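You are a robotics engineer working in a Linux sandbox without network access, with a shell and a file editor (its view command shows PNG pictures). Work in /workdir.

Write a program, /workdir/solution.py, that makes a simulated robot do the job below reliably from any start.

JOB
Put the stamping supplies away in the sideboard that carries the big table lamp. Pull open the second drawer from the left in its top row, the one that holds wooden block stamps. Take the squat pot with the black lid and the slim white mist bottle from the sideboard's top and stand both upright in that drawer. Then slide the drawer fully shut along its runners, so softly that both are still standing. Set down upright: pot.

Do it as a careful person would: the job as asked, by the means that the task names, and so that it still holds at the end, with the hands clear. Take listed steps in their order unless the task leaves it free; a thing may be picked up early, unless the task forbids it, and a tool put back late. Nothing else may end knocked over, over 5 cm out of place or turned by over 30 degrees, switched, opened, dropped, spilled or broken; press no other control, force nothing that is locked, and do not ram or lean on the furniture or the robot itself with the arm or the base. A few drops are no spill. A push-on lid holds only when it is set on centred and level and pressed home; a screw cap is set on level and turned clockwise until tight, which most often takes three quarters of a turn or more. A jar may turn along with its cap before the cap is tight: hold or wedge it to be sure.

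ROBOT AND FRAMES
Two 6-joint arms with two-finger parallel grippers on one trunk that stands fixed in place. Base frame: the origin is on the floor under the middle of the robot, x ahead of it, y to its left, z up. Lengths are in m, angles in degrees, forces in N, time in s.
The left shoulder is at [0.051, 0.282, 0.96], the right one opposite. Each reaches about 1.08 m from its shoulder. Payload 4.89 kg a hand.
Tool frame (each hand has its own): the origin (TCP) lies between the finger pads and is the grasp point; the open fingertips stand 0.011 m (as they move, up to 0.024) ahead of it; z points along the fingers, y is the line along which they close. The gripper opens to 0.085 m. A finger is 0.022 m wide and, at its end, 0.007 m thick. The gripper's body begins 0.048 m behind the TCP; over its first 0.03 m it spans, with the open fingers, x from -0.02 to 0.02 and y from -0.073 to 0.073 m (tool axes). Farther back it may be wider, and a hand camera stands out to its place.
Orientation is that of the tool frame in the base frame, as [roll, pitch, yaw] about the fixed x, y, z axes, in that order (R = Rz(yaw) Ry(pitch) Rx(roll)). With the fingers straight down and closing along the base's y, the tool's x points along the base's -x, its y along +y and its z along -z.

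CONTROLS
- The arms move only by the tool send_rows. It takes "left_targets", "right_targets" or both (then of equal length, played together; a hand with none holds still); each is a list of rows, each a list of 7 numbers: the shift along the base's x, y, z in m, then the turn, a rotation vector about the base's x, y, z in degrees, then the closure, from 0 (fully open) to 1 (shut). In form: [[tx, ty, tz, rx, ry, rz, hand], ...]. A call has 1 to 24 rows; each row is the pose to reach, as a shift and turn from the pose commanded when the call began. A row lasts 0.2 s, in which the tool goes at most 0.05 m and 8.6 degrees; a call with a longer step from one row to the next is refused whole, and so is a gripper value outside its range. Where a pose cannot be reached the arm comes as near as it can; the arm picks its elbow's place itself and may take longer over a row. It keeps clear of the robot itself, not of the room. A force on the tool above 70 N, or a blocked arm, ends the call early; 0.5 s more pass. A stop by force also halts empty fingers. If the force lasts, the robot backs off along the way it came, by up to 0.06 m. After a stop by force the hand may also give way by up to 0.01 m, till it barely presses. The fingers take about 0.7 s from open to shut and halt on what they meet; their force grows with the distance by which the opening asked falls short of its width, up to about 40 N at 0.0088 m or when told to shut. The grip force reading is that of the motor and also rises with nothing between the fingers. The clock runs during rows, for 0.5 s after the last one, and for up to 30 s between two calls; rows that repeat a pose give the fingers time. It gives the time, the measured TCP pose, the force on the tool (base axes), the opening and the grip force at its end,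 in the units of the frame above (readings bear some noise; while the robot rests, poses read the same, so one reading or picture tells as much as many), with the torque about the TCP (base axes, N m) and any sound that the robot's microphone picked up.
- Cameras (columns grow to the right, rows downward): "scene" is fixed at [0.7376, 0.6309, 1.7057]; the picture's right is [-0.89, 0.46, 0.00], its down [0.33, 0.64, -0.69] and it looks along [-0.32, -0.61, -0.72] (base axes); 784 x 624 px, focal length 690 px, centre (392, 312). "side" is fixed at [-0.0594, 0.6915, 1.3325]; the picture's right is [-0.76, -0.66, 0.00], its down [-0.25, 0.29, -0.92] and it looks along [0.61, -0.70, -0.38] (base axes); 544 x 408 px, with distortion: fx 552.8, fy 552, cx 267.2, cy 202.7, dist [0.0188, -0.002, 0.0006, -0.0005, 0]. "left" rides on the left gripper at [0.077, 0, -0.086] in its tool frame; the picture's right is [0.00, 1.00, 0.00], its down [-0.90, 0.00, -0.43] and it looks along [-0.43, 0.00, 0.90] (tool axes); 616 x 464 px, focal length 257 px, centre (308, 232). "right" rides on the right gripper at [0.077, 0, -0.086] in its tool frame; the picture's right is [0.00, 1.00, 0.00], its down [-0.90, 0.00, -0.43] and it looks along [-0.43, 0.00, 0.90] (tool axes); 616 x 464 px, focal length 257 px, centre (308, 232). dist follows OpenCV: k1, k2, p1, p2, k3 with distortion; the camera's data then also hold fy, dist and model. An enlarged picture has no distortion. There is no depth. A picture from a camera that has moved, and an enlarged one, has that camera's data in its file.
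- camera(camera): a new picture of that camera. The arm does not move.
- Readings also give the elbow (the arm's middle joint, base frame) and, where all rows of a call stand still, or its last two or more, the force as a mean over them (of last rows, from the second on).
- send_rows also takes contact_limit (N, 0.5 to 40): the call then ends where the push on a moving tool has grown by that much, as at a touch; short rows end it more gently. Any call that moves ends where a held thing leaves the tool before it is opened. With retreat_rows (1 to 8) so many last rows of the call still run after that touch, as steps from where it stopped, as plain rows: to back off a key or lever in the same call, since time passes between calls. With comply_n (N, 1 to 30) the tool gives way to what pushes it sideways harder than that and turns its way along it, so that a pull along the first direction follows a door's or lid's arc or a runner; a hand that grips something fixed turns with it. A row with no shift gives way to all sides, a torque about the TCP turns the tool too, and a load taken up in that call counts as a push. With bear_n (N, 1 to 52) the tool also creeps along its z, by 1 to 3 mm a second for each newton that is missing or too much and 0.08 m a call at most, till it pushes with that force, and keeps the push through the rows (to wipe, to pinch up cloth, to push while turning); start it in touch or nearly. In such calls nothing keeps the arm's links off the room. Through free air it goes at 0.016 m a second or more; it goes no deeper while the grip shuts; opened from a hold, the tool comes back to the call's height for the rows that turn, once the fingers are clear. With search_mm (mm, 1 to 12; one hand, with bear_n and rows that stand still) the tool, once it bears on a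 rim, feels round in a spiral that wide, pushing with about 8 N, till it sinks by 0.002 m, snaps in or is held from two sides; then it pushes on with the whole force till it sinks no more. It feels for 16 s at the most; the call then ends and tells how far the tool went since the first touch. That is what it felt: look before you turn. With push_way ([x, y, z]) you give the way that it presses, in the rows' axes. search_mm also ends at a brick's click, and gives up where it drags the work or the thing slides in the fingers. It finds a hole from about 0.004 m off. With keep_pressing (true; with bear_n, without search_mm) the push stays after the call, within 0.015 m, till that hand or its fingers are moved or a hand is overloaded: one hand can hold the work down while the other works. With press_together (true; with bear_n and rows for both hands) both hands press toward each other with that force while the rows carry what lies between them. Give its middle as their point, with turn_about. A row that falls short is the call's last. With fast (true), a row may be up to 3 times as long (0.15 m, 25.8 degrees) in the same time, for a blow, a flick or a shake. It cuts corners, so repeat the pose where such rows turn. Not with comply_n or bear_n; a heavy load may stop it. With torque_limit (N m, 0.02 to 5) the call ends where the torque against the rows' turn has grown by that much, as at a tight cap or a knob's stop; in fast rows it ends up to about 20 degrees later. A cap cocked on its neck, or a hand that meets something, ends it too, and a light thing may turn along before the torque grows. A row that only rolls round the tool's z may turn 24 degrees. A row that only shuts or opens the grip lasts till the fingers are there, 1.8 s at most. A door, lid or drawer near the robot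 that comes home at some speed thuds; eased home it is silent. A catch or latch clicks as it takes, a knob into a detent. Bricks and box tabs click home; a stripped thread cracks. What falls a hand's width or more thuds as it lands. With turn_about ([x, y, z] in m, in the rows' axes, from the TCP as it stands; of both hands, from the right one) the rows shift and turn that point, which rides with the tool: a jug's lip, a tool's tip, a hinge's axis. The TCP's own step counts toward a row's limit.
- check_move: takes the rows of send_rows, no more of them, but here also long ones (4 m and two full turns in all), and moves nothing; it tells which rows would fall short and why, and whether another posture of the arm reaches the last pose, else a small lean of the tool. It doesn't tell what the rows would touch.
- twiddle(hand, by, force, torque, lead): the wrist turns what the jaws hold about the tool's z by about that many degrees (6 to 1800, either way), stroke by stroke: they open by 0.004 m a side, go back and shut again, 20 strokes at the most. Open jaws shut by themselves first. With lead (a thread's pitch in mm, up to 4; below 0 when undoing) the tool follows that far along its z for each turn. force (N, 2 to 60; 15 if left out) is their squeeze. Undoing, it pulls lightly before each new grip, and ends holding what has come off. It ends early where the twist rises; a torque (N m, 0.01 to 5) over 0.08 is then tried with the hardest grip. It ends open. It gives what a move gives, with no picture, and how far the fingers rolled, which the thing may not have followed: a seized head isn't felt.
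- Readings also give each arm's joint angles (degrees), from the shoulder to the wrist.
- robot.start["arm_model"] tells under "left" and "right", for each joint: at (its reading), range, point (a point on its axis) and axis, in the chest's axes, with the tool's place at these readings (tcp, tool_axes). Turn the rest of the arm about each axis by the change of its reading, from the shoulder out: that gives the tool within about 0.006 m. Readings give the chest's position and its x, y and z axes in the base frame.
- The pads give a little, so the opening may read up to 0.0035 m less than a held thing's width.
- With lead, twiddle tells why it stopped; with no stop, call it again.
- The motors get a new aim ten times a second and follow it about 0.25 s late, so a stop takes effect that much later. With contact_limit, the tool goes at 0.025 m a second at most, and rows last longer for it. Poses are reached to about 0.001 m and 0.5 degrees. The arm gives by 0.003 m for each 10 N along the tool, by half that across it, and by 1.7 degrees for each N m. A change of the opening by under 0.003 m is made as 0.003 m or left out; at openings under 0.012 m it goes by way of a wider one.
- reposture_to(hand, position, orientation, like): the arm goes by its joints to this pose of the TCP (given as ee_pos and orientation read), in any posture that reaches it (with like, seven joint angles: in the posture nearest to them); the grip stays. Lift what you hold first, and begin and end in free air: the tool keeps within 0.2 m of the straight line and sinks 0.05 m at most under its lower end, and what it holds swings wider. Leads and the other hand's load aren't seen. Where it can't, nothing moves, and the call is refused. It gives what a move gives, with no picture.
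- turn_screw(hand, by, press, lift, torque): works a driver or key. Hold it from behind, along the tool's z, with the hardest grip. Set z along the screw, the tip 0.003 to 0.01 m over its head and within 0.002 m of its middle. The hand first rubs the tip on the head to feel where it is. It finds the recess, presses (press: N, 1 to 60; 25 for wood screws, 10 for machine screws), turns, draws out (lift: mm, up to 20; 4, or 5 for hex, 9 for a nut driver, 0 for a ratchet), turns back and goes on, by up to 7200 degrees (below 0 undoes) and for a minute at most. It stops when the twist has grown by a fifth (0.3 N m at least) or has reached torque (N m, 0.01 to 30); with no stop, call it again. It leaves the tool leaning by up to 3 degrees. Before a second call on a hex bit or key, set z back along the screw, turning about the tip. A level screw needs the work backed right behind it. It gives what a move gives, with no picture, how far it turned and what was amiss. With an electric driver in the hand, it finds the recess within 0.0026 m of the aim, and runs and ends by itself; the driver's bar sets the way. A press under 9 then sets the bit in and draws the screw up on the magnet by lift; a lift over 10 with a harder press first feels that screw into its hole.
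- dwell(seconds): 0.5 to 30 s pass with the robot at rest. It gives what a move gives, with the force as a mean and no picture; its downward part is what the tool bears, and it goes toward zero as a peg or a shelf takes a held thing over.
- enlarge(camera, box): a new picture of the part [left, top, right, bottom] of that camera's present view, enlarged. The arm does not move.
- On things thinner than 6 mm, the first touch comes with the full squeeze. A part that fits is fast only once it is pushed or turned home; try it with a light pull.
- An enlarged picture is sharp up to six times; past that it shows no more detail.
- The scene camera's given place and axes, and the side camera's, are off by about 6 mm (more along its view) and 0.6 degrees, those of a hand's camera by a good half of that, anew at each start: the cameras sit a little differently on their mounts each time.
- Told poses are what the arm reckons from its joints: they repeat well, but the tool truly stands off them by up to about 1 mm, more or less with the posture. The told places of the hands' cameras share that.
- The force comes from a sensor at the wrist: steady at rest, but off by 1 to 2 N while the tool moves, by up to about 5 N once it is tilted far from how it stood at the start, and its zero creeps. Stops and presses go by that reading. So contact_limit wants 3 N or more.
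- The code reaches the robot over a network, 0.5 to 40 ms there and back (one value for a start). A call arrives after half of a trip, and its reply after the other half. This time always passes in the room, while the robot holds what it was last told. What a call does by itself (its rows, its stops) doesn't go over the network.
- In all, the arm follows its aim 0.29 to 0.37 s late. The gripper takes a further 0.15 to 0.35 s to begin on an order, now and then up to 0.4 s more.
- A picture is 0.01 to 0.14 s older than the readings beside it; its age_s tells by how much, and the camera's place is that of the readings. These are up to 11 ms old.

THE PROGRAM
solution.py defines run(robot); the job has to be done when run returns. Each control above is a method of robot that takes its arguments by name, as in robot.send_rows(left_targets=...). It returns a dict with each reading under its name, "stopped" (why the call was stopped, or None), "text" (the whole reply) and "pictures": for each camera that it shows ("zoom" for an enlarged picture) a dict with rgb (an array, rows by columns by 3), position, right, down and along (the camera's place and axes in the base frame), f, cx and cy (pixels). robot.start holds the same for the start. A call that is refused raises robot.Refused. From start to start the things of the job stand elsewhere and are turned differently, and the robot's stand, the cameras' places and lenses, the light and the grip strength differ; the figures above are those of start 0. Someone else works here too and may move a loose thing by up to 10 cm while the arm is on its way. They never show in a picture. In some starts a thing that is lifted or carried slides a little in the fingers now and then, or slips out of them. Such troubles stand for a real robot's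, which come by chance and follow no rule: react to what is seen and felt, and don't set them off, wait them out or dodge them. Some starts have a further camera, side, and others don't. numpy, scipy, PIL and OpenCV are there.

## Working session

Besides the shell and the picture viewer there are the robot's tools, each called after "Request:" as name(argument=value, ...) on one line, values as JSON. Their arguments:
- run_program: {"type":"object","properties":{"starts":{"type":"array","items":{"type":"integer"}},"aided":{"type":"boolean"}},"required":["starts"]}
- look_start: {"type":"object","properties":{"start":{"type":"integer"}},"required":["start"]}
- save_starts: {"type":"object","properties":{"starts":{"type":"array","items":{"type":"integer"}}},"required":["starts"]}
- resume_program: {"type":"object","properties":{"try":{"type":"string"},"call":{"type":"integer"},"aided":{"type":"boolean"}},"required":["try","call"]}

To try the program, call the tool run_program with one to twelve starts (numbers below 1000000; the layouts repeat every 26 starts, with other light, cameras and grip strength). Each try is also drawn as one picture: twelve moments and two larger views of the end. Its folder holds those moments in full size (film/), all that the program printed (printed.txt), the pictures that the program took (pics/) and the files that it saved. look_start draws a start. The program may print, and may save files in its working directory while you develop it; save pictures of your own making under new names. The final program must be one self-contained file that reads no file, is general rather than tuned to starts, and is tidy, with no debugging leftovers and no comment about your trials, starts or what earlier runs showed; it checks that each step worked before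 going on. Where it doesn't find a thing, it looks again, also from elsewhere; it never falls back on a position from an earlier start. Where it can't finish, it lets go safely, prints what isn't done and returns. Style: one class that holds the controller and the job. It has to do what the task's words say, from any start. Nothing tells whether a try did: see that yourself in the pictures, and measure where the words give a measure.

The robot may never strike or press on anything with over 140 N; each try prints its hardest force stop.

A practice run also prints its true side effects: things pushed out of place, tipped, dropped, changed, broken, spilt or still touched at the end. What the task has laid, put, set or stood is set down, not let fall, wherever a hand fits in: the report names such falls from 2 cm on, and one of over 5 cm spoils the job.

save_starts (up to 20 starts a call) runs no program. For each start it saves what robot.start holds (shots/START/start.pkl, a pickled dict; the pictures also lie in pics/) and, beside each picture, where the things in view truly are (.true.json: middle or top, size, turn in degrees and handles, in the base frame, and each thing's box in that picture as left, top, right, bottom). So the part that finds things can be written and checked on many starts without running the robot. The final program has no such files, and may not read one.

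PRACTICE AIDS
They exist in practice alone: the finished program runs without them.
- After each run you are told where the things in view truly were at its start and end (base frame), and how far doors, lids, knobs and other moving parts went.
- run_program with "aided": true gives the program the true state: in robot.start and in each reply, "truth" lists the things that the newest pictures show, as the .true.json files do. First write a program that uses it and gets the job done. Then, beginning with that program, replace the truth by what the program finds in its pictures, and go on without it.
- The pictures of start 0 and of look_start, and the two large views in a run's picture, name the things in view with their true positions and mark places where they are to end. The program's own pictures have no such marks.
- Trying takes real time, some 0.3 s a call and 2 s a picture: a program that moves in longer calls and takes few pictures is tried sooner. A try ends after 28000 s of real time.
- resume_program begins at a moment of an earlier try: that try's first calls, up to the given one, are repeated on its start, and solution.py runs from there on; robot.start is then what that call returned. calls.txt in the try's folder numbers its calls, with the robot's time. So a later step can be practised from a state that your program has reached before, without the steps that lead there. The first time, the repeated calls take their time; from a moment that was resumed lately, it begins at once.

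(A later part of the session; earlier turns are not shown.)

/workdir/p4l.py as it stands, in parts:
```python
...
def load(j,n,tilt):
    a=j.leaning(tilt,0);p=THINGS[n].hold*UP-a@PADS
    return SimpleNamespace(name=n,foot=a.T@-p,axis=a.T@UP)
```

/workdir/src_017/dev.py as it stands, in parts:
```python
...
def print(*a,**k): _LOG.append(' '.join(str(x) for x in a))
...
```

Request:
run_program(starts=[105,106,110,111,113,115,117,118,119,120,123,124])

```text
start 105: the program ran to its end; ended at 197 s after 168 calls; force stops 0; side effects: none; picture: runs/025_start105/film.png
truly, at the start (base frame, m): lamp sideboard second upper drawer middle [0.76, 0.282, 0.813], slid to 0.0 (shut 0.0, open 0.26); primer pot middle [0.7, -0.571, 0.984], turned 89.0 degrees; ink mist bottle middle [0.873, -0.5, 1.017], turned -1.0 degrees; table lamp middle [0.84, 0.255, 1.162], turned -90.0 degrees; table lamp switch middle [0.839, 0.129, 1.01], turned to -12.0 degrees (shut -12.0, open 12.0)
truly, at the end (base frame, m): lamp sideboard second upper drawer middle [0.76, 0.282, 0.813], slid to 0.0 (shut 0.0, open 0.26); primer pot middle [0.745, 0.307, 0.797], turned -150.0 degrees; ink mist bottle middle [0.745, 0.382, 0.83], turned 89.0 degrees; table lamp switch middle [0.839, 0.129, 1.01], turned to -12.0 degrees (shut -12.0, open 12.0); table lamp middle [0.84, 0.255, 1.162], turned -90.0 degrees; lamp sideboard third upper drawer middle [0.76, -0.081, 0.813], slid to 0.0 (shut 0.0, open 0.26); table lamp cord middle [0.82, 0.447, 0.964]; lamp sideboard second lower drawer middle [0.76, 0.282, 0.635], slid to 0.0 (shut 0.0, open 0.26)
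truly, parts that move: lamp sideboard second upper drawer slides from 0 (shut) to 260 (open) mm: 0 at the start, 0 to 240.5 on the way, 0 at the end; table lamp switch turns from -12 (shut) to 12 (open) degrees: -12 at the start, -12 to -12 on the way, -12 at the end; lamp sideboard second lower drawer slides from 0 (shut) to 260 (open) mm: 0 at the start, 0 to 0 on the way, 0 at the end; lamp sideboard third upper drawer slides from 0 (shut) to 260 (open) mm: 0 at the start, 0 to 0 on the way, 0 at the end; lamp sideboard first upper drawer slides from 0 (shut) to 260 (open) mm: 0 at the start, 0 to 0 on the way, 0 at the end; digit 1 key slides from 0 (shut) to 9 (open) mm: -0 at the start, -0 to -0 on the way, -0 at the end; letter q key slides from 0 (shut) to 9 (open) mm: -0 at the start, -0 to -0 on the way, -0 at the end; letter a key slides from 0 (shut) to 9 (open) mm: -0 at the start, -0 to -0 on the way, -0 at the end
The pot and the bottle stand in the drawer, and it is shut.

start 106: the program ran to its end; ended at 191 s after 163 calls; force stops 0; side effects: none; picture: runs/025_start106/film.png
truly, at the start (base frame, m): lamp sideboard second upper drawer middle [0.71, 0.282, 0.813], slid to 0.0 (shut 0.0, open 0.26); primer pot middle [0.756, -0.489, 0.984], turned -59.0 degrees; ink mist bottle middle [0.625, -0.555, 1.017], turned -135.0 degrees; table lamp middle [0.79, 0.255, 1.162], turned -90.0 degrees; table lamp switch middle [0.789, 0.13, 1.01], turned to -12.0 degrees (shut -12.0, open 12.0); table lamp cord middle [0.77, 0.448, 0.964]
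truly, at the end (base frame, m): lamp sideboard second upper drawer middle [0.71, 0.282, 0.813], slid to 0.0 (shut 0.0, open 0.26); primer pot middle [0.693, 0.382, 0.797], turned 46.0 degrees; ink mist bottle middle [0.692, 0.307, 0.83], turned -45.0 degrees; table lamp switch middle [0.789, 0.13, 1.01], turned to -12.0 degrees (shut -12.0, open 12.0); table lamp middle [0.79, 0.255, 1.162], turned -90.0 degrees; lamp sideboard third upper drawer middle [0.71, -0.08, 0.813], slid to 0.0 (shut 0.0, open 0.26); table lamp cord middle [0.77, 0.448, 0.964]; lamp sideboard second lower drawer middle [0.71, 0.282, 0.635], slid to 0.0 (shut 0.0, open 0.26)
truly, parts that move: lamp sideboard second upper drawer slides from 0 (shut) to 260 (open) mm: 0 at the start, 0 to 239.9 on the way, 0 at the end; table lamp switch turns from -12 (shut) to 12 (open) degrees: -12 at the start, -12 to -12 on the way, -12 at the end; lamp sideboard second lower drawer slides from 0 (shut) to 260 (open) mm: 0 at the start, 0 to 0 on the way, 0 at the end; lamp sideboard third upper drawer slides from 0 (shut) to 260 (open) mm: 0 at the start, 0 to 0 on the way, 0 at the end; lamp sideboard first upper drawer slides from 0 (shut) to 260 (open) mm: 0 at the start, 0 to 0 on the way, 0 at the end; digit 1 key slides from 0 (shut) to 9 (open) mm: -0 at the start, -0 to -0 on the way, -0 at the end; letter q key slides from 0 (shut) to 9 (open) mm: -0 at the start, -0 to -0 on the way, -0 at the end; letter a key slides from 0 (shut) to 9 (open) mm: -0 at the start, -0 to -0 on the way, -0 at the end
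The pot and the bottle stand in the drawer, and it is shut.

start 110: the program ran to its end; ended at 184 s after 152 calls; force stops 0; side effects: none; picture: runs/025_start110/film.png
truly, at the start (base frame, m): lamp sideboard second upper drawer middle [0.71, 0.282, 0.813], slid to 0.0 (shut 0.0, open 0.26); primer pot middle [0.622, -0.149, 0.984], turned -167.0 degrees; ink mist bottle middle [0.936, -0.391, 1.017], turned -62.0 degrees; table lamp middle [0.79, 0.255, 1.162], turned -90.0 degrees; lamp sideboard third upper drawer middle [0.71, -0.08, 0.813], slid to 0.0 (shut 0.0, open 0.26); table lamp cord middle [0.77, 0.448, 0.964]
truly, at the end (base frame, m): lamp sideboard second upper drawer middle [0.71, 0.282, 0.813], slid to 0.0 (shut 0.0, open 0.26); primer pot middle [0.694, 0.381, 0.797], turned -76.0 degrees; ink mist bottle middle [0.691, 0.317, 0.83], turned 24.0 degrees; table lamp switch middle [0.789, 0.13, 1.01], turned to -12.0 degrees (shut -12.0, open 12.0); table lamp middle [0.79, 0.255, 1.162], turned -90.0 degrees; lamp sideboard third upper drawer middle [0.71, -0.08, 0.813], slid to 0.0 (shut 0.0, open 0.26); table lamp cord middle [0.77, 0.448, 0.964]; lamp sideboard second lower drawer middle [0.71, 0.282, 0.635], slid to 0.0 (shut 0.0, open 0.26)
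truly, parts that move: lamp sideboard second upper drawer slides from 0 (shut) to 260 (open) mm: 0 at the start, 0 to 240.3 on the way, 0 at the end; lamp sideboard third upper drawer slides from 0 (shut) to 260 (open) mm: 0 at the start, 0 to 0 on the way, 0 at the end; lamp sideboard second lower drawer slides from 0 (shut) to 260 (open) mm: 0 at the start, 0 to 0 on the way, 0 at the end; lamp sideboard first upper drawer slides from 0 (shut) to 260 (open) mm: 0 at the start, 0 to 0 on the way, 0 at the end; table lamp switch turns from -12 (shut) to 12 (open) degrees: -12 at the start, -12 to -12 on the way, -12 at the end; digit 1 key slides from 0 (shut) to 9 (open) mm: -0 at the start, -0 to -0 on the way, -0 at the end; letter q key slides from 0 (shut) to 9 (open) mm: -0 at the start, -0 to -0 on the way, -0 at the end; letter a key slides from 0 (shut) to 9 (open) mm: -0 at the start, -0 to -0 on the way, -0 at the end
The pot and the bottle stand in the drawer, and it is shut.

start 111: the program ran to its end; ended at 179 s after 148 calls; force stops 0; side effects: none; picture: runs/025_start111/film.png
truly, at the start (base frame, m): lamp sideboard second upper drawer middle [0.71, 0.282, 0.813], slid to 0.0 (shut 0.0, open 0.26); primer pot middle [0.682, -0.102, 0.984], turned 4.0 degrees; ink mist bottle middle [0.622, -0.382, 1.017], turned 128.0 degrees; table lamp middle [0.79, 0.255, 1.162], turned -90.0 degrees; table lamp switch middle [0.789, 0.129, 1.01], turned to -12.0 degrees (shut -12.0, open 12.0); table lamp cord middle [0.77, 0.447, 0.964]
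truly, at the end (base frame, m): lamp sideboard second upper drawer middle [0.71, 0.282, 0.813], slid to 0.0 (shut 0.0, open 0.26); primer pot middle [0.692, 0.383, 0.797], turned 95.0 degrees; ink mist bottle middle [0.691, 0.31, 0.83], turned -139.0 degrees; table lamp switch middle [0.789, 0.129, 1.01], turned to -12.0 degrees (shut -12.0, open 12.0); table lamp middle [0.79, 0.255, 1.162], turned -90.0 degrees; lamp sideboard third upper drawer middle [0.71, -0.081, 0.813], slid to 0.0 (shut 0.0, open 0.26); table lamp cord middle [0.77, 0.447, 0.964]; lamp sideboard second lower drawer middle [0.71, 0.282, 0.635], slid to 0.0 (shut 0.0, open 0.26)
truly, parts that move: lamp sideboard second upper drawer slides from 0 (shut) to 260 (open) mm: 0 at the start, 0 to 239.6 on the way, 0 at the end; table lamp switch turns from -12 (shut) to 12 (open) degrees: -12 at the start, -12 to -12 on the way, -12 at the end; lamp sideboard second lower drawer slides from 0 (shut) to 260 (open) mm: 0 at the start, 0 to 0 on the way, 0 at the end; lamp sideboard third upper drawer slides from 0 (shut) to 260 (open) mm: 0 at the start, 0 to 0 on the way, 0 at the end; lamp sideboard first upper drawer slides from 0 (shut) to 260 (open) mm: 0 at the start, 0 to 0 on the way, 0 at the end; digit 1 key slides from 0 (shut) to 9 (open) mm: -0 at the start, -0 to -0 on the way, -0 at the end; letter q key slides from 0 (shut) to 9 (open) mm: -0 at the start, -0 to -0 on the way, -0 at the end; letter a key slides from 0 (shut) to 9 (open) mm: -0 at the start, -0 to -0 on the way, -0 at the end
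The pot and the bottle stand in the drawer, and it is shut.

start 113: the program ran to its end; ended at 210 s after 183 calls; force stops 0; side effects: none; picture: runs/025_start113/film.png
truly, at the start (base frame, m): lamp sideboard second upper drawer middle [0.71, 0.282, 0.813], slid to 0.0 (shut 0.0, open 0.26); primer pot middle [0.638, -0.47, 0.984], turned -142.0 degrees; ink mist bottle middle [0.746, -0.082, 1.017], turned -82.0 degrees; table lamp middle [0.79, 0.255, 1.162], turned -90.0 degrees; table lamp cord middle [0.77, 0.448, 0.964]; table lamp switch middle [0.789, 0.13, 1.01], turned to -12.0 degrees (shut -12.0, open 12.0); flower block stamp middle [0.88, -0.187, 0.964], turned -90.0 degrees; lamp sideboard third upper drawer middle [0.71, -0.08, 0.813], slid to 0.0 (shut 0.0, open 0.26); flower block stamp middle [0.88, -0.087, 0.964], turned -90.0 degrees; clay ornament middle [0.76, 0.65, 1.036], turned -90.0 degrees
truly, at the end (base frame, m): lamp sideboard second upper drawer middle [0.71, 0.282, 0.813], slid to 0.0 (shut 0.0, open 0.26); primer pot middle [0.694, 0.307, 0.797], turned -42.0 degrees; ink mist bottle middle [0.693, 0.382, 0.83], turned 7.0 degrees; table lamp switch middle [0.789, 0.13, 1.01], turned to -12.0 degrees (shut -12.0, open 12.0); table lamp middle [0.79, 0.255, 1.162], turned -90.0 degrees; lamp sideboard third upper drawer middle [0.71, -0.08, 0.813], slid to 0.0 (shut 0.0, open 0.26); table lamp cord middle [0.77, 0.448, 0.964]; lamp sideboard second lower drawer middle [0.71, 0.282, 0.635], slid to 0.0 (shut 0.0, open 0.26)
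truly, parts that move: lamp sideboard second upper drawer slides from 0 (shut) to 260 (open) mm: 0 at the start, 0 to 239.7 on the way, 0 at the end; table lamp switch turns from -12 (shut) to 12 (open) degrees: -12 at the start, -12 to -12 on the way, -12 at the end; lamp sideboard third upper drawer slides from 0 (shut) to 260 (open) mm: 0 at the start, 0 to 0 on the way, 0 at the end; lamp sideboard second lower drawer slides from 0 (shut) to 260 (open) mm: 0 at the start, 0 to 0 on the way, 0 at the end; lamp sideboard first upper drawer slides from 0 (shut) to 260 (open) mm: 0 at the start, 0 to 0 on the way, 0 at the end; digit 1 key slides from 0 (shut) to 9 (open) mm: -0 at the start, -0 to -0 on the way, -0 at the end; letter q key slides from 0 (shut) to 9 (open) mm: -0 at the start, -0 to -0 on the way, -0 at the end; letter a key slides from 0 (shut) to 9 (open) mm: -0 at the start, -0 to -0 on the way, -0 at the end
The pot and the bottle stand in the drawer, and it is shut.

start 115: the program ran to its end; ended at 185 s after 155 calls; force stops 0; side effects: none; picture: runs/025_start115/film.png
truly, at the start (base frame, m): lamp sideboard second upper drawer middle [0.71, 0.282, 0.813], slid to 0.0 (shut 0.0, open 0.26); primer pot middle [0.75, -0.116, 0.984], turned -118.0 degrees; ink mist bottle middle [0.833, -0.466, 1.017], turned 37.0 degrees; table lamp middle [0.79, 0.255, 1.162], turned -90.0 degrees; table lamp cord middle [0.77, 0.447, 0.964]; table lamp plug middle [0.83, 0.5, 0.985], turned -90.0 degrees; clay ornament middle [0.76, 0.65, 1.036], turned -90.0 degrees; table lamp switch middle [0.789, 0.129, 1.01], turned to -12.0 degrees (shut -12.0, open 12.0); slate paperweight middle [0.65, 0.73, 0.954], turned -80.0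 degrees
truly, at the end (base frame, m): lamp sideboard second upper drawer middle [0.71, 0.282, 0.813], slid to 0.0 (shut 0.0, open 0.26); primer pot middle [0.694, 0.383, 0.797], turned -28.0 degrees; ink mist bottle middle [0.694, 0.309, 0.83], turned 128.0 degrees; table lamp switch middle [0.789, 0.129, 1.01], turned to -12.0 degrees (shut -12.0, open 12.0); table lamp middle [0.79, 0.255, 1.162], turned -90.0 degrees; lamp sideboard third upper drawer middle [0.71, -0.081, 0.813], slid to 0.0 (shut 0.0, open 0.26); table lamp cord middle [0.77, 0.447, 0.964]; lamp sideboard second lower drawer middle [0.71, 0.282, 0.635], slid to 0.0 (shut 0.0, open 0.26)
truly, parts that move: lamp sideboard second upper drawer slides from 0 (shut) to 260 (open) mm: 0 at the start, 0 to 239.2 on the way, 0 at the end; table lamp switch turns from -12 (shut) to 12 (open) degrees: -12 at the start, -12 to -12 on the way, -12 at the end; lamp sideboard second lower drawer slides from 0 (shut) to 260 (open) mm: 0 at the start, 0 to 0 on the way, 0 at the end; lamp sideboard third upper drawer slides from 0 (shut) to 260 (open) mm: 0 at the start, 0 to 0 on the way, 0 at the end; lamp sideboard first upper drawer slides from 0 (shut) to 260 (open) mm: 0 at the start, 0 to 0 on the way, 0 at the end; digit 1 key slides from 0 (shut) to 9 (open) mm: -0 at the start, -0 to -0 on the way, -0 at the end; letter q key slides from 0 (shut) to 9 (open) mm: -0 at the start, -0 to -0 on the way, -0 at the end; letter a key slides from 0 (shut) to 9 (open) mm: -0 at the start, -0 to -0 on the way, -0 at the end
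The pot and the bottle stand in the drawer, and it is shut.

start 117: the program ran to its end; ended at 192 s after 165 calls; force stops 0; side effects: none; picture: runs/025_start117/film.png
truly, at the start (base frame, m): lamp sideboard second upper drawer middle [0.71, 0.282, 0.813], slid to 0.0 (shut 0.0, open 0.26); primer pot middle [0.757, -0.54, 0.984], turned -12.0 degrees; ink mist bottle middle [0.609, -0.528, 1.017], turned 126.0 degrees; table lamp middle [0.79, 0.255, 1.162], turned -90.0 degrees; table lamp switch middle [0.789, 0.13, 1.01], turned to -12.0 degrees (shut -12.0, open 12.0); table lamp cord middle [0.77, 0.448, 0.964]
truly, at the end (base frame, m): lamp sideboard second upper drawer middle [0.71, 0.282, 0.813], slid to 0.0 (shut 0.0, open 0.26); primer pot middle [0.694, 0.307, 0.797], turned 77.0 degrees; ink mist bottle middle [0.694, 0.382, 0.83], turned -143.0 degrees; table lamp switch middle [0.789, 0.13, 1.01], turned to -12.0 degrees (shut -12.0, open 12.0); table lamp middle [0.79, 0.255, 1.162], turned -90.0 degrees; lamp sideboard third upper drawer middle [0.71, -0.08, 0.813], slid to 0.0 (shut 0.0, open 0.26); table lamp cord middle [0.77, 0.448, 0.964]; lamp sideboard second lower drawer middle [0.71, 0.282, 0.635], slid to 0.0 (shut 0.0, open 0.26)
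truly, parts that move: lamp sideboard second upper drawer slides from 0 (shut) to 260 (open) mm: 0 at the start, 0 to 240.3 on the way, 0 at the end; table lamp switch turns from -12 (shut) to 12 (open) degrees: -12 at the start, -12 to -12 on the way, -12 at the end; lamp sideboard second lower drawer slides from 0 (shut) to 260 (open) mm: 0 at the start, 0 to 0 on the way, 0 at the end; lamp sideboard third upper drawer slides from 0 (shut) to 260 (open) mm: 0 at the start, 0 to 0 on the way, 0 at the end; lamp sideboard first upper drawer slides from 0 (shut) to 260 (open) mm: 0 at the start, 0 to 0 on the way, 0 at the end; digit 1 key slides from 0 (shut) to 9 (open) mm: -0 at the start, -0 to -0 on the way, -0 at the end; letter q key slides from 0 (shut) to 9 (open) mm: -0 at the start, -0 to -0 on the way, -0 at the end; letter a key slides from 0 (shut) to 9 (open) mm: -0 at the start, -0 to -0 on the way, -0 at the end
The pot and the bottle stand in the drawer, and it is shut.

start 118: the program ran to its end; ended at 225 s after 199 calls; force stops 0; side effects: none; picture: runs/025_start118/film.png
truly, at the start (base frame, m): lamp sideboard second upper drawer middle [0.76, 0.282, 0.813], slid to 0.0 (shut 0.0, open 0.26); primer pot middle [0.688, -0.383, 0.984], turned 4.0 degrees; ink mist bottle middle [0.942, -0.551, 1.017], turned 59.0 degrees; table lamp middle [0.84, 0.255, 1.162], turned -90.0 degrees; lamp sideboard third upper drawer middle [0.76, -0.081, 0.813], slid to 0.0 (shut 0.0, open 0.26)
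truly, at the end (base frame, m): lamp sideboard second upper drawer middle [0.76, 0.282, 0.813], slid to 0.0 (shut 0.0, open 0.26); primer pot middle [0.743, 0.382, 0.797], turned 101.0 degrees; ink mist bottle middle [0.743, 0.306, 0.83], turned -178.0 degrees; table lamp switch middle [0.839, 0.129, 1.01], turned to -12.0 degrees (shut -12.0, open 12.0); table lamp middle [0.84, 0.255, 1.162], turned -90.0 degrees; lamp sideboard third upper drawer middle [0.76, -0.081, 0.813], slid to 0.0 (shut 0.0, open 0.26); table lamp cord middle [0.82, 0.447, 0.964]; lamp sideboard second lower drawer middle [0.76, 0.282, 0.635], slid to 0.0 (shut 0.0, open 0.26)
truly, parts that move: lamp sideboard second upper drawer slides from 0 (shut) to 260 (open) mm: 0 at the start, 0 to 240.4 on the way, 0 at the end; lamp sideboard third upper drawer slides from 0 (shut) to 260 (open) mm: 0 at the start, 0 to 0 on the way, 0 at the end; table lamp switch turns from -12 (shut) to 12 (open) degrees: -12 at the start, -12 to -12 on the way, -12 at the end; lamp sideboard second lower drawer slides from 0 (shut) to 260 (open) mm: 0 at the start, 0 to 0 on the way, 0 at the end; lamp sideboard first upper drawer slides from 0 (shut) to 260 (open) mm: 0 at the start, 0 to 0 on the way, 0 at the end; digit 1 key slides from 0 (shut) to 9 (open) mm: -0 at the start, -0 to -0 on the way, -0 at the end; letter q key slides from 0 (shut) to 9 (open) mm: -0 at the start, -0 to -0 on the way, -0 at the end; letter a key slides from 0 (shut) to 9 (open) mm: -0 at the start, -0 to -0 on the way, -0 at the end
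The pot and the bottle stand in the drawer, and it is shut.

start 119: the program ran to its end; ended at 198 s after 175 calls; force stops 0; side effects: none; picture: runs/025_start119/film.png
truly, at the start (base frame, m): lamp sideboard second upper drawer middle [0.71, 0.282, 0.813], slid to 0.0 (shut 0.0, open 0.26); primer pot middle [0.702, -0.158, 0.984], turned 151.0 degrees; ink mist bottle middle [0.616, -0.557, 1.017], turned 85.0 degrees; table lamp middle [0.79, 0.255, 1.162], turned -90.0 degrees
truly, at the end (base frame, m): lamp sideboard second upper drawer middle [0.71, 0.282, 0.813], slid to 0.0 (shut 0.0, open 0.26); primer pot middle [0.695, 0.381, 0.797], turned -153.0 degrees; ink mist bottle middle [0.695, 0.306, 0.83], turned 149.0 degrees; table lamp switch middle [0.789, 0.129, 1.01], turned to -12.0 degrees (shut -12.0, open 12.0); table lamp middle [0.79, 0.255, 1.162], turned -90.0 degrees; lamp sideboard third upper drawer middle [0.71, -0.081, 0.813], slid to 0.0 (shut 0.0, open 0.26); table lamp cord middle [0.77, 0.447, 0.964]; lamp sideboard second lower drawer middle [0.71, 0.282, 0.635], slid to 0.0 (shut 0.0, open 0.26)
truly, parts that move: lamp sideboard second upper drawer slides from 0 (shut) to 260 (open) mm: 0 at the start, 0 to 239.4 on the way, 0 at the end; table lamp switch turns from -12 (shut) to 12 (open) degrees: -12 at the start, -12 to -12 on the way, -12 at the end; lamp sideboard second lower drawer slides from 0 (shut) to 260 (open) mm: 0 at the start, 0 to 0 on the way, 0 at the end; lamp sideboard third upper drawer slides from 0 (shut) to 260 (open) mm: 0 at the start, 0 to 0 on the way, 0 at the end; lamp sideboard first upper drawer slides from 0 (shut) to 260 (open) mm: 0 at the start,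 0 to 0 on the way, 0 at the end; digit 1 key slides from 0 (shut) to 9 (open) mm: -0 at the start, -0 to -0 on the way, -0 at the end; letter q key slides from 0 (shut) to 9 (open) mm: -0 at the start, -0 to -0 on the way, -0 at the end; letter a key slides from 0 (shut) to 9 (open) mm: -0 at the start, -0 to -0 on the way, -0 at the end
The pot and the bottle stand in the drawer, and it is shut.

start 120: the program ran to its end; ended at 188 s after 158 calls; force stops 0; side effects: none; picture: runs/025_start120/film.png
truly, at the start (base frame, m): lamp sideboard second upper drawer middle [0.66, 0.232, 0.813], slid to 0.0 (shut 0.0, open 0.26); primer pot middle [0.662, -0.5, 0.984], turned -33.0 degrees; ink mist bottle middle [0.752, -0.402, 1.017], turned 175.0 degrees; table lamp middle [0.74, 0.205, 1.162], turned -90.0 degrees; table lamp switch middle [0.739, 0.08, 1.01], turned to -12.0 degrees (shut -12.0, open 12.0); table lamp cord middle [0.72, 0.398, 0.964]; table lamp plug middle [0.78, 0.45, 0.985], turned -90.0 degrees
truly, at the end (base frame, m): lamp sideboard second upper drawer middle [0.66, 0.232, 0.813], slid to 0.0 (shut 0.0, open 0.26); primer pot middle [0.644, 0.258, 0.797], turned 64.0 degrees; ink mist bottle middle [0.643, 0.333, 0.83], turned -98.0 degrees; table lamp switch middle [0.739, 0.08, 1.01], turned to -12.0 degrees (shut -12.0, open 12.0); table lamp middle [0.74, 0.205, 1.162], turned -90.0 degrees; lamp sideboard third upper drawer middle [0.66, -0.13, 0.813], slid to 0.0 (shut 0.0, open 0.26); table lamp cord middle [0.72, 0.398, 0.964]; lamp sideboard second lower drawer middle [0.66, 0.232, 0.635], slid to 0.0 (shut 0.0, open 0.26)
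truly, parts that move: lamp sideboard second upper drawer slides from 0 (shut) to 260 (open) mm: 0 at the start, 0 to 240.1 on the way, 0 at the end; table lamp switch turns from -12 (shut) to 12 (open) degrees: -12 at the start, -12 to -12 on the way, -12 at the end; lamp sideboard second lower drawer slides from 0 (shut) to 260 (open) mm: 0 at the start, 0 to 0 on the way, 0 at the end; lamp sideboard third upper drawer slides from 0 (shut) to 260 (open) mm: 0 at the start, 0 to 0 on the way, 0 at the end; lamp sideboard first upper drawer slides from 0 (shut) to 260 (open) mm: 0 at the start, 0 to 0 on the way, 0 at the end; digit 1 key slides from 0 (shut) to 9 (open) mm: -0 at the start, -0 to -0 on the way, -0 at the end; letter q key slides from 0 (shut) to 9 (open) mm: -0 at the start, -0 to -0 on the way, -0 at the end; letter a key slides from 0 (shut) to 9 (open) mm: -0 at the start, -0 to -0 on the way, -0 at the end
The pot and the bottle stand in the drawer, and it is shut.

start 123: the program ran to its end; ended at 188 s after 158 calls; force stops 0; side effects: none; picture: runs/025_start123/film.png
truly, at the start (base frame, m): lamp sideboard second upper drawer middle [0.71, 0.282, 0.813], slid to 0.0 (shut 0.0, open 0.26); primer pot middle [0.609, -0.298, 0.984], turned -64.0 degrees; ink mist bottle middle [0.81, -0.545, 1.017], turned -155.0 degrees; table lamp middle [0.79, 0.255, 1.162], turned -90.0 degrees; table lamp cord middle [0.77, 0.448, 0.964]
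truly, at the end (base frame, m): lamp sideboard second upper drawer middle [0.71, 0.282, 0.813], slid to 0.0 (shut 0.0, open 0.26); primer pot middle [0.695, 0.381, 0.797], turned 27.0 degrees; ink mist bottle middle [0.694, 0.308, 0.83], turned -31.0 degrees; table lamp switch middle [0.789, 0.13, 1.01], turned to -12.0 degrees (shut -12.0, open 12.0); table lamp middle [0.79, 0.255, 1.162], turned -90.0 degrees; lamp sideboard third upper drawer middle [0.71, -0.08, 0.813], slid to 0.0 (shut 0.0, open 0.26); table lamp cord middle [0.77, 0.448, 0.964]; lamp sideboard second lower drawer middle [0.71, 0.282, 0.635], slid to 0.0 (shut 0.0, open 0.26)
truly, parts that move: lamp sideboard second upper drawer slides from 0 (shut) to 260 (open) mm: 0 at the start, 0 to 239.7 on the way, 0 at the end; lamp sideboard second lower drawer slides from 0 (shut) to 260 (open) mm: 0 at the start, 0 to 0 on the way, 0 at the end; lamp sideboard third upper drawer slides from 0 (shut) to 260 (open) mm: 0 at the start, 0 to 0 on the way, 0 at the end; lamp sideboard first upper drawer slides from 0 (shut) to 260 (open) mm: 0 at the start, 0 to 0 on the way, 0 at the end; table lamp switch turns from -12 (shut) to 12 (open) degrees: -12 at the start, -12 to -12 on the way, -12 at the end; digit 1 key slides from 0 (shut) to 9 (open) mm: -0 at the start, -0 to -0 on the way, -0 at the end; letter q key slides from 0 (shut) to 9 (open) mm: -0 at the start, -0 to -0 on the way, -0 at the end; letter a key slides from 0 (shut) to 9 (open) mm: -0 at the start, -0 to -0 on the way, -0 at the end
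The pot and the bottle stand in the drawer, and it is shut.

start 124: the program ran to its end; ended at 186 s after 160 calls; force stops 0; side effects: none; picture: runs/025_start124/film.png
truly, at the start (base frame, m): lamp sideboard second upper drawer middle [0.71, 0.232, 0.813], slid to 0.0 (shut 0.0, open 0.26); primer pot middle [0.637, -0.607, 0.984], turned 72.0 degrees; ink mist bottle middle [0.7, -0.365, 1.017], turned 116.0 degrees; table lamp middle [0.79, 0.205, 1.162], turned -90.0 degrees; table lamp switch middle [0.789, 0.079, 1.01], turned to -12.0 degrees (shut -12.0, open 12.0); table lamp cord middle [0.77, 0.397, 0.964]
truly, at the end (base frame, m): lamp sideboard second upper drawer middle [0.71, 0.232, 0.813], slid to 0.0 (shut 0.0, open 0.26); primer pot middle [0.692, 0.258, 0.797], turned 162.0 degrees; ink mist bottle middle [0.692, 0.333, 0.83], turned -153.0 degrees; table lamp switch middle [0.789, 0.079, 1.01], turned to -12.0 degrees (shut -12.0, open 12.0); table lamp middle [0.79, 0.205, 1.162], turned -90.0 degrees; lamp sideboard third upper drawer middle [0.71, -0.131, 0.813], slid to 0.0 (shut 0.0, open 0.26); table lamp cord middle [0.77, 0.397, 0.964]; lamp sideboard second lower drawer middle [0.71, 0.232, 0.635], slid to 0.0 (shut 0.0, open 0.26)
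truly, parts that move: lamp sideboard second upper drawer slides from 0 (shut) to 260 (open) mm: 0 at the start, 0 to 238.5 on the way, 0 at the end; table lamp switch turns from -12 (shut) to 12 (open) degrees: -12 at the start, -12 to -12 on the way, -12 at the end; lamp sideboard second lower drawer slides from 0 (shut) to 260 (open) mm: 0 at the start, 0 to 0 on the way, 0 at the end; lamp sideboard third upper drawer slides from 0 (shut) to 260 (open) mm: 0 at the start, 0 to 0 on the way, 0 at the end; lamp sideboard first upper drawer slides from 0 (shut) to 260 (open) mm: 0 at the start, 0 to 0 on the way, 0 at the end; digit 1 key slides from 0 (shut) to 9 (open) mm: -0 at the start, -0 to -0 on the way, -0 at the end; letter q key slides from 0 (shut) to 9 (open) mm: -0 at the start, -0 to -0 on the way, -0 at the end; letter a key slides from 0 (shut) to 9 (open) mm: -0 at the start, -0 to -0 on the way, -0 at the end
The pot and the bottle stand in the drawer, and it is shut.
```

```bash
cd /workdir && ls runs/025_start118 runs/025_start118/pics | head -14; python3 - <<'E'
import glob,cv2,numpy as np
ims=[]
for d in sorted(glob.glob('runs/025_*')):
    P=sorted(p for p in glob.glob(d+'/pics/*_right.png'))
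    im=cv2.resize(cv2.imread(P[-3]),(308,232));cv2.putText(im,d[-3:],(4,20),0,.7,(0,255,255),2);ims.append(im);print(d,len(P),end='; ')
cv2.imwrite('v/a.png',np.vstack([np.hstack(ims[i:i+4]) for i in range(0,12,4)]))
E
```

```text
runs/025_start118:
calls.txt
film
film.png
pics
printed.txt
solution.py

runs/025_start118/pics:
000_left.json
000_left.png
000_right.json
000_right.png
000_scene.json
runs/025_start105 40; runs/025_start106 39; runs/025_start110 35; runs/025_start111 34; runs/025_start113 43; runs/025_start115 36; runs/025_start117 39; runs/025_start118 48; runs/025_start119 42; runs/025_start120 37; runs/025_start123 37; runs/025_start124 38; 
```

View /workdir/v/a.png

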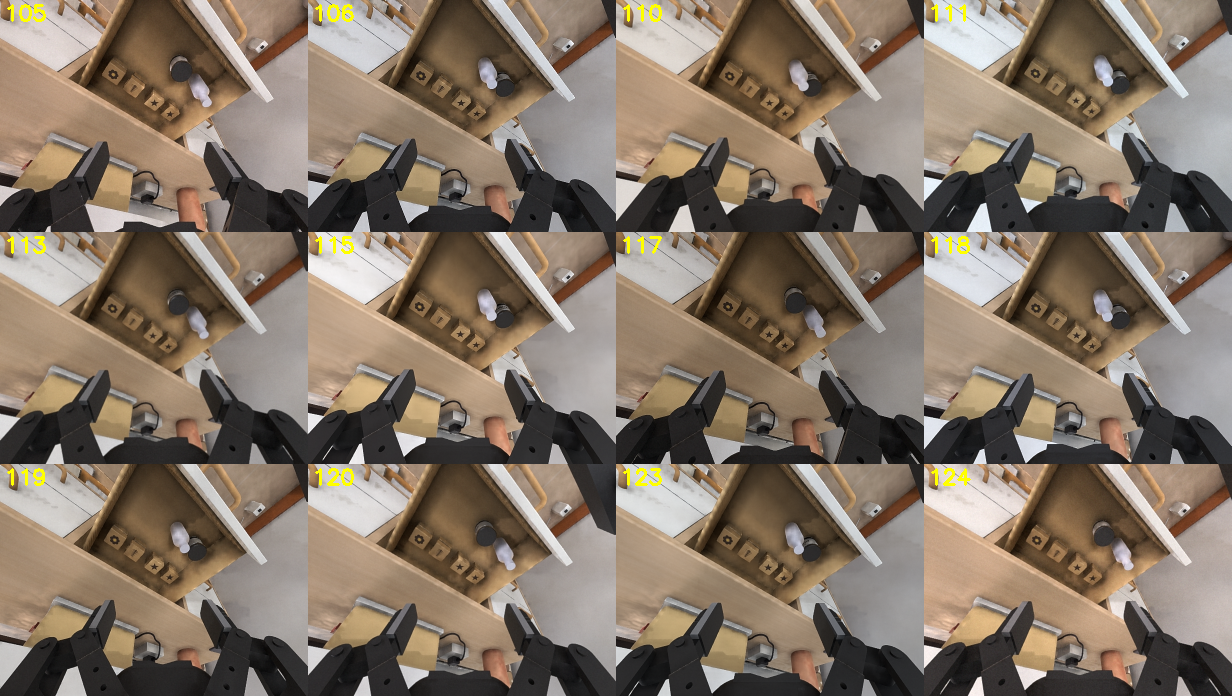

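View /workdir/runs/025_start118/film.png

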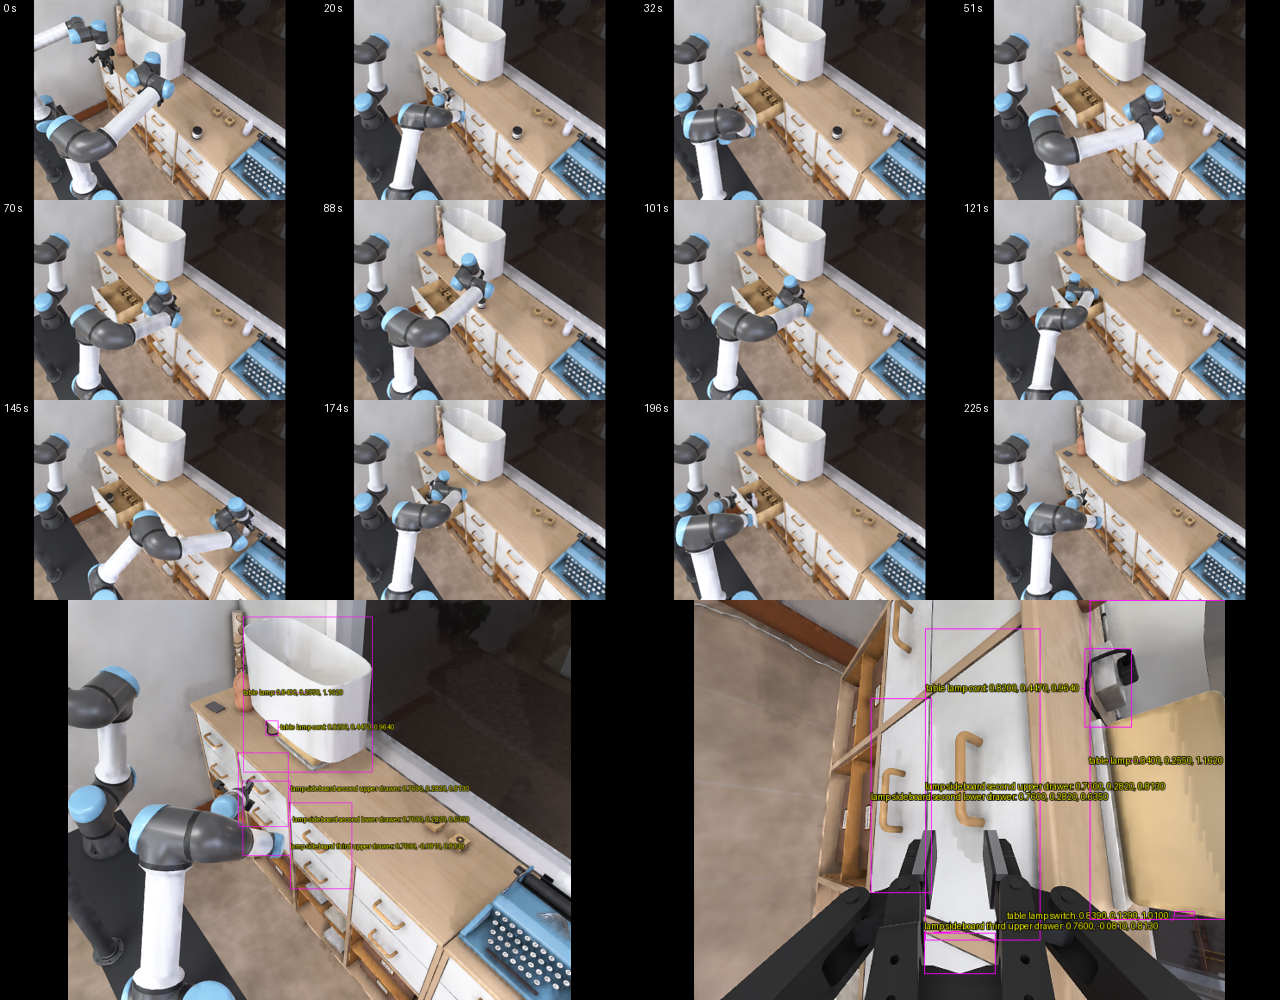

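```bash
cd /workdir && python3 - <<'E'
import glob,json
for d in sorted(glob.glob('runs/025_*')):
    P=sorted(glob.glob(d+'/pics/*_right.json'))
    J=[json.load(open(p)) for p in P]
    print(d[-3:],' '.join(f"{int(p.split('/')[-1][:3])}:{j['position'][2]*100:.0f}" for p,j in list(zip(P,J))[7:-2]))
E
```

```text
105 46:117 49:114 52:110 56:107 63:107 66:107 70:107 73:107 76:107 80:107 83:107 87:107 91:94 94:87 105:116 111:119 114:116 117:112 121:109 124:106 131:106 134:106 138:106 141:106 144:106 148:106 151:106 154:106 158:93 161:85 171:116
106 46:119 49:116 52:112 56:109 59:106 66:106 69:106 73:106 76:106 80:106 83:106 87:106 91:93 94:85 105:116 109:117 112:114 115:110 119:107 125:107 129:107 132:107 135:107 139:107 142:107 145:107 149:107 152:94 156:87 166:116
110 46:119 49:116 52:112 56:109 59:106 66:106 69:106 73:106 76:106 80:93 83:85 94:116 99:117 102:114 106:110 109:107 116:107 119:107 123:107 126:107 129:107 133:107 136:107 140:95 143:89 153:116
111 46:119 49:116 52:112 56:109 59:106 66:106 69:106 73:106 76:106 80:93 83:85 94:116 98:117 101:114 104:110 108:107 114:107 118:107 121:107 124:107 128:107 131:107 135:94 138:87 148:116
113 46:117 49:114 52:110 56:107 63:107 66:107 70:107 73:107 77:94 80:87 91:116 96:119 99:116 103:112 106:109 109:106 116:106 120:106 123:106 130:119 134:119 137:116 141:112 144:109 147:106 154:106 157:106 160:106 164:106 167:106 170:106 174:93 177:85 187:116
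115 46:119 49:116 52:112 56:109 59:106 66:106 69:106 73:106 76:106 80:106 84:93 87:85 98:116 103:117 106:114 110:110 113:107 120:107 123:107 127:107 130:107 133:107 137:107 140:107 144:94 147:87 157:116
117 45:117 49:114 52:110 55:107 62:107 66:107 69:107 73:107 76:107 80:107 83:107 87:94 90:86 101:116 107:119 110:116 114:112 117:109 120:106 127:106 130:106 134:106 137:106 140:106 144:106 147:106 150:106 154:93 157:85 167:116
118 46:119 49:116 52:112 56:109 59:106 66:106 69:106 73:106 76:106 79:106 86:119 91:134 95:119 98:116 101:112 105:109 108:106 115:106 118:106 122:106 125:106 129:93 132:85 143:116 149:117 152:114 155:110 159:107 165:107 169:107 172:107 175:107 178:107 182:107 185:107 188:107 192:94 195:87 205:116
119 46:119 49:116 52:112 58:119 61:134 65:119 68:116 71:112 75:109 78:106 85:106 88:106 92:106 95:106 99:106 103:93 106:85 117:116 122:117 125:114 128:110 132:107 138:107 142:107 145:107 148:107 152:107 155:107 158:107 162:107 165:95 169:87 179:116
120 46:117 49:114 52:110 56:107 63:107 66:107 70:107 73:107 77:107 80:107 84:94 87:87 98:116 103:119 106:116 110:112 113:109 116:106 123:106 127:106 130:106 133:106 137:106 140:106 143:106 147:93 150:85 160:116
123 46:119 49:116 52:112 56:109 59:106 66:106 69:106 73:106 76:106 80:106 84:93 87:85 98:116 103:117 106:114 110:110 113:107 120:107 123:107 127:107 130:107 133:107 137:107 140:107 143:107 147:94 150:87 160:116
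124 45:117 48:114 51:110 55:107 62:107 65:107 68:107 72:107 75:107 79:107 83:94 86:87 97:116 102:119 105:116 109:112 112:109 115:106 122:106 126:106 129:106 132:106 136:106 139:106 142:106 146:106 149:93 153:85 163:116
```

```bash
cd /workdir && python3 - <<'E'
import cv2,numpy as np
rows=[]
for r,ns in (('113',(109,116,120,123)),('118',(66,73,76,79)),('119',(46,49,52,58))):
    ims=[]
    for n in ns:
        im=cv2.resize(cv2.imread(f'runs/025_start{r}/pics/{n:03d}_right.png'),(308,232));cv2.putText(im,f'{r}:{n}',(4,20),0,.6,(0,255,255),2);ims.append(im)
    rows.append(np.hstack(ims))
cv2.imwrite('v/a.png',np.vstack(rows))
E
```

```text
(no output)
```

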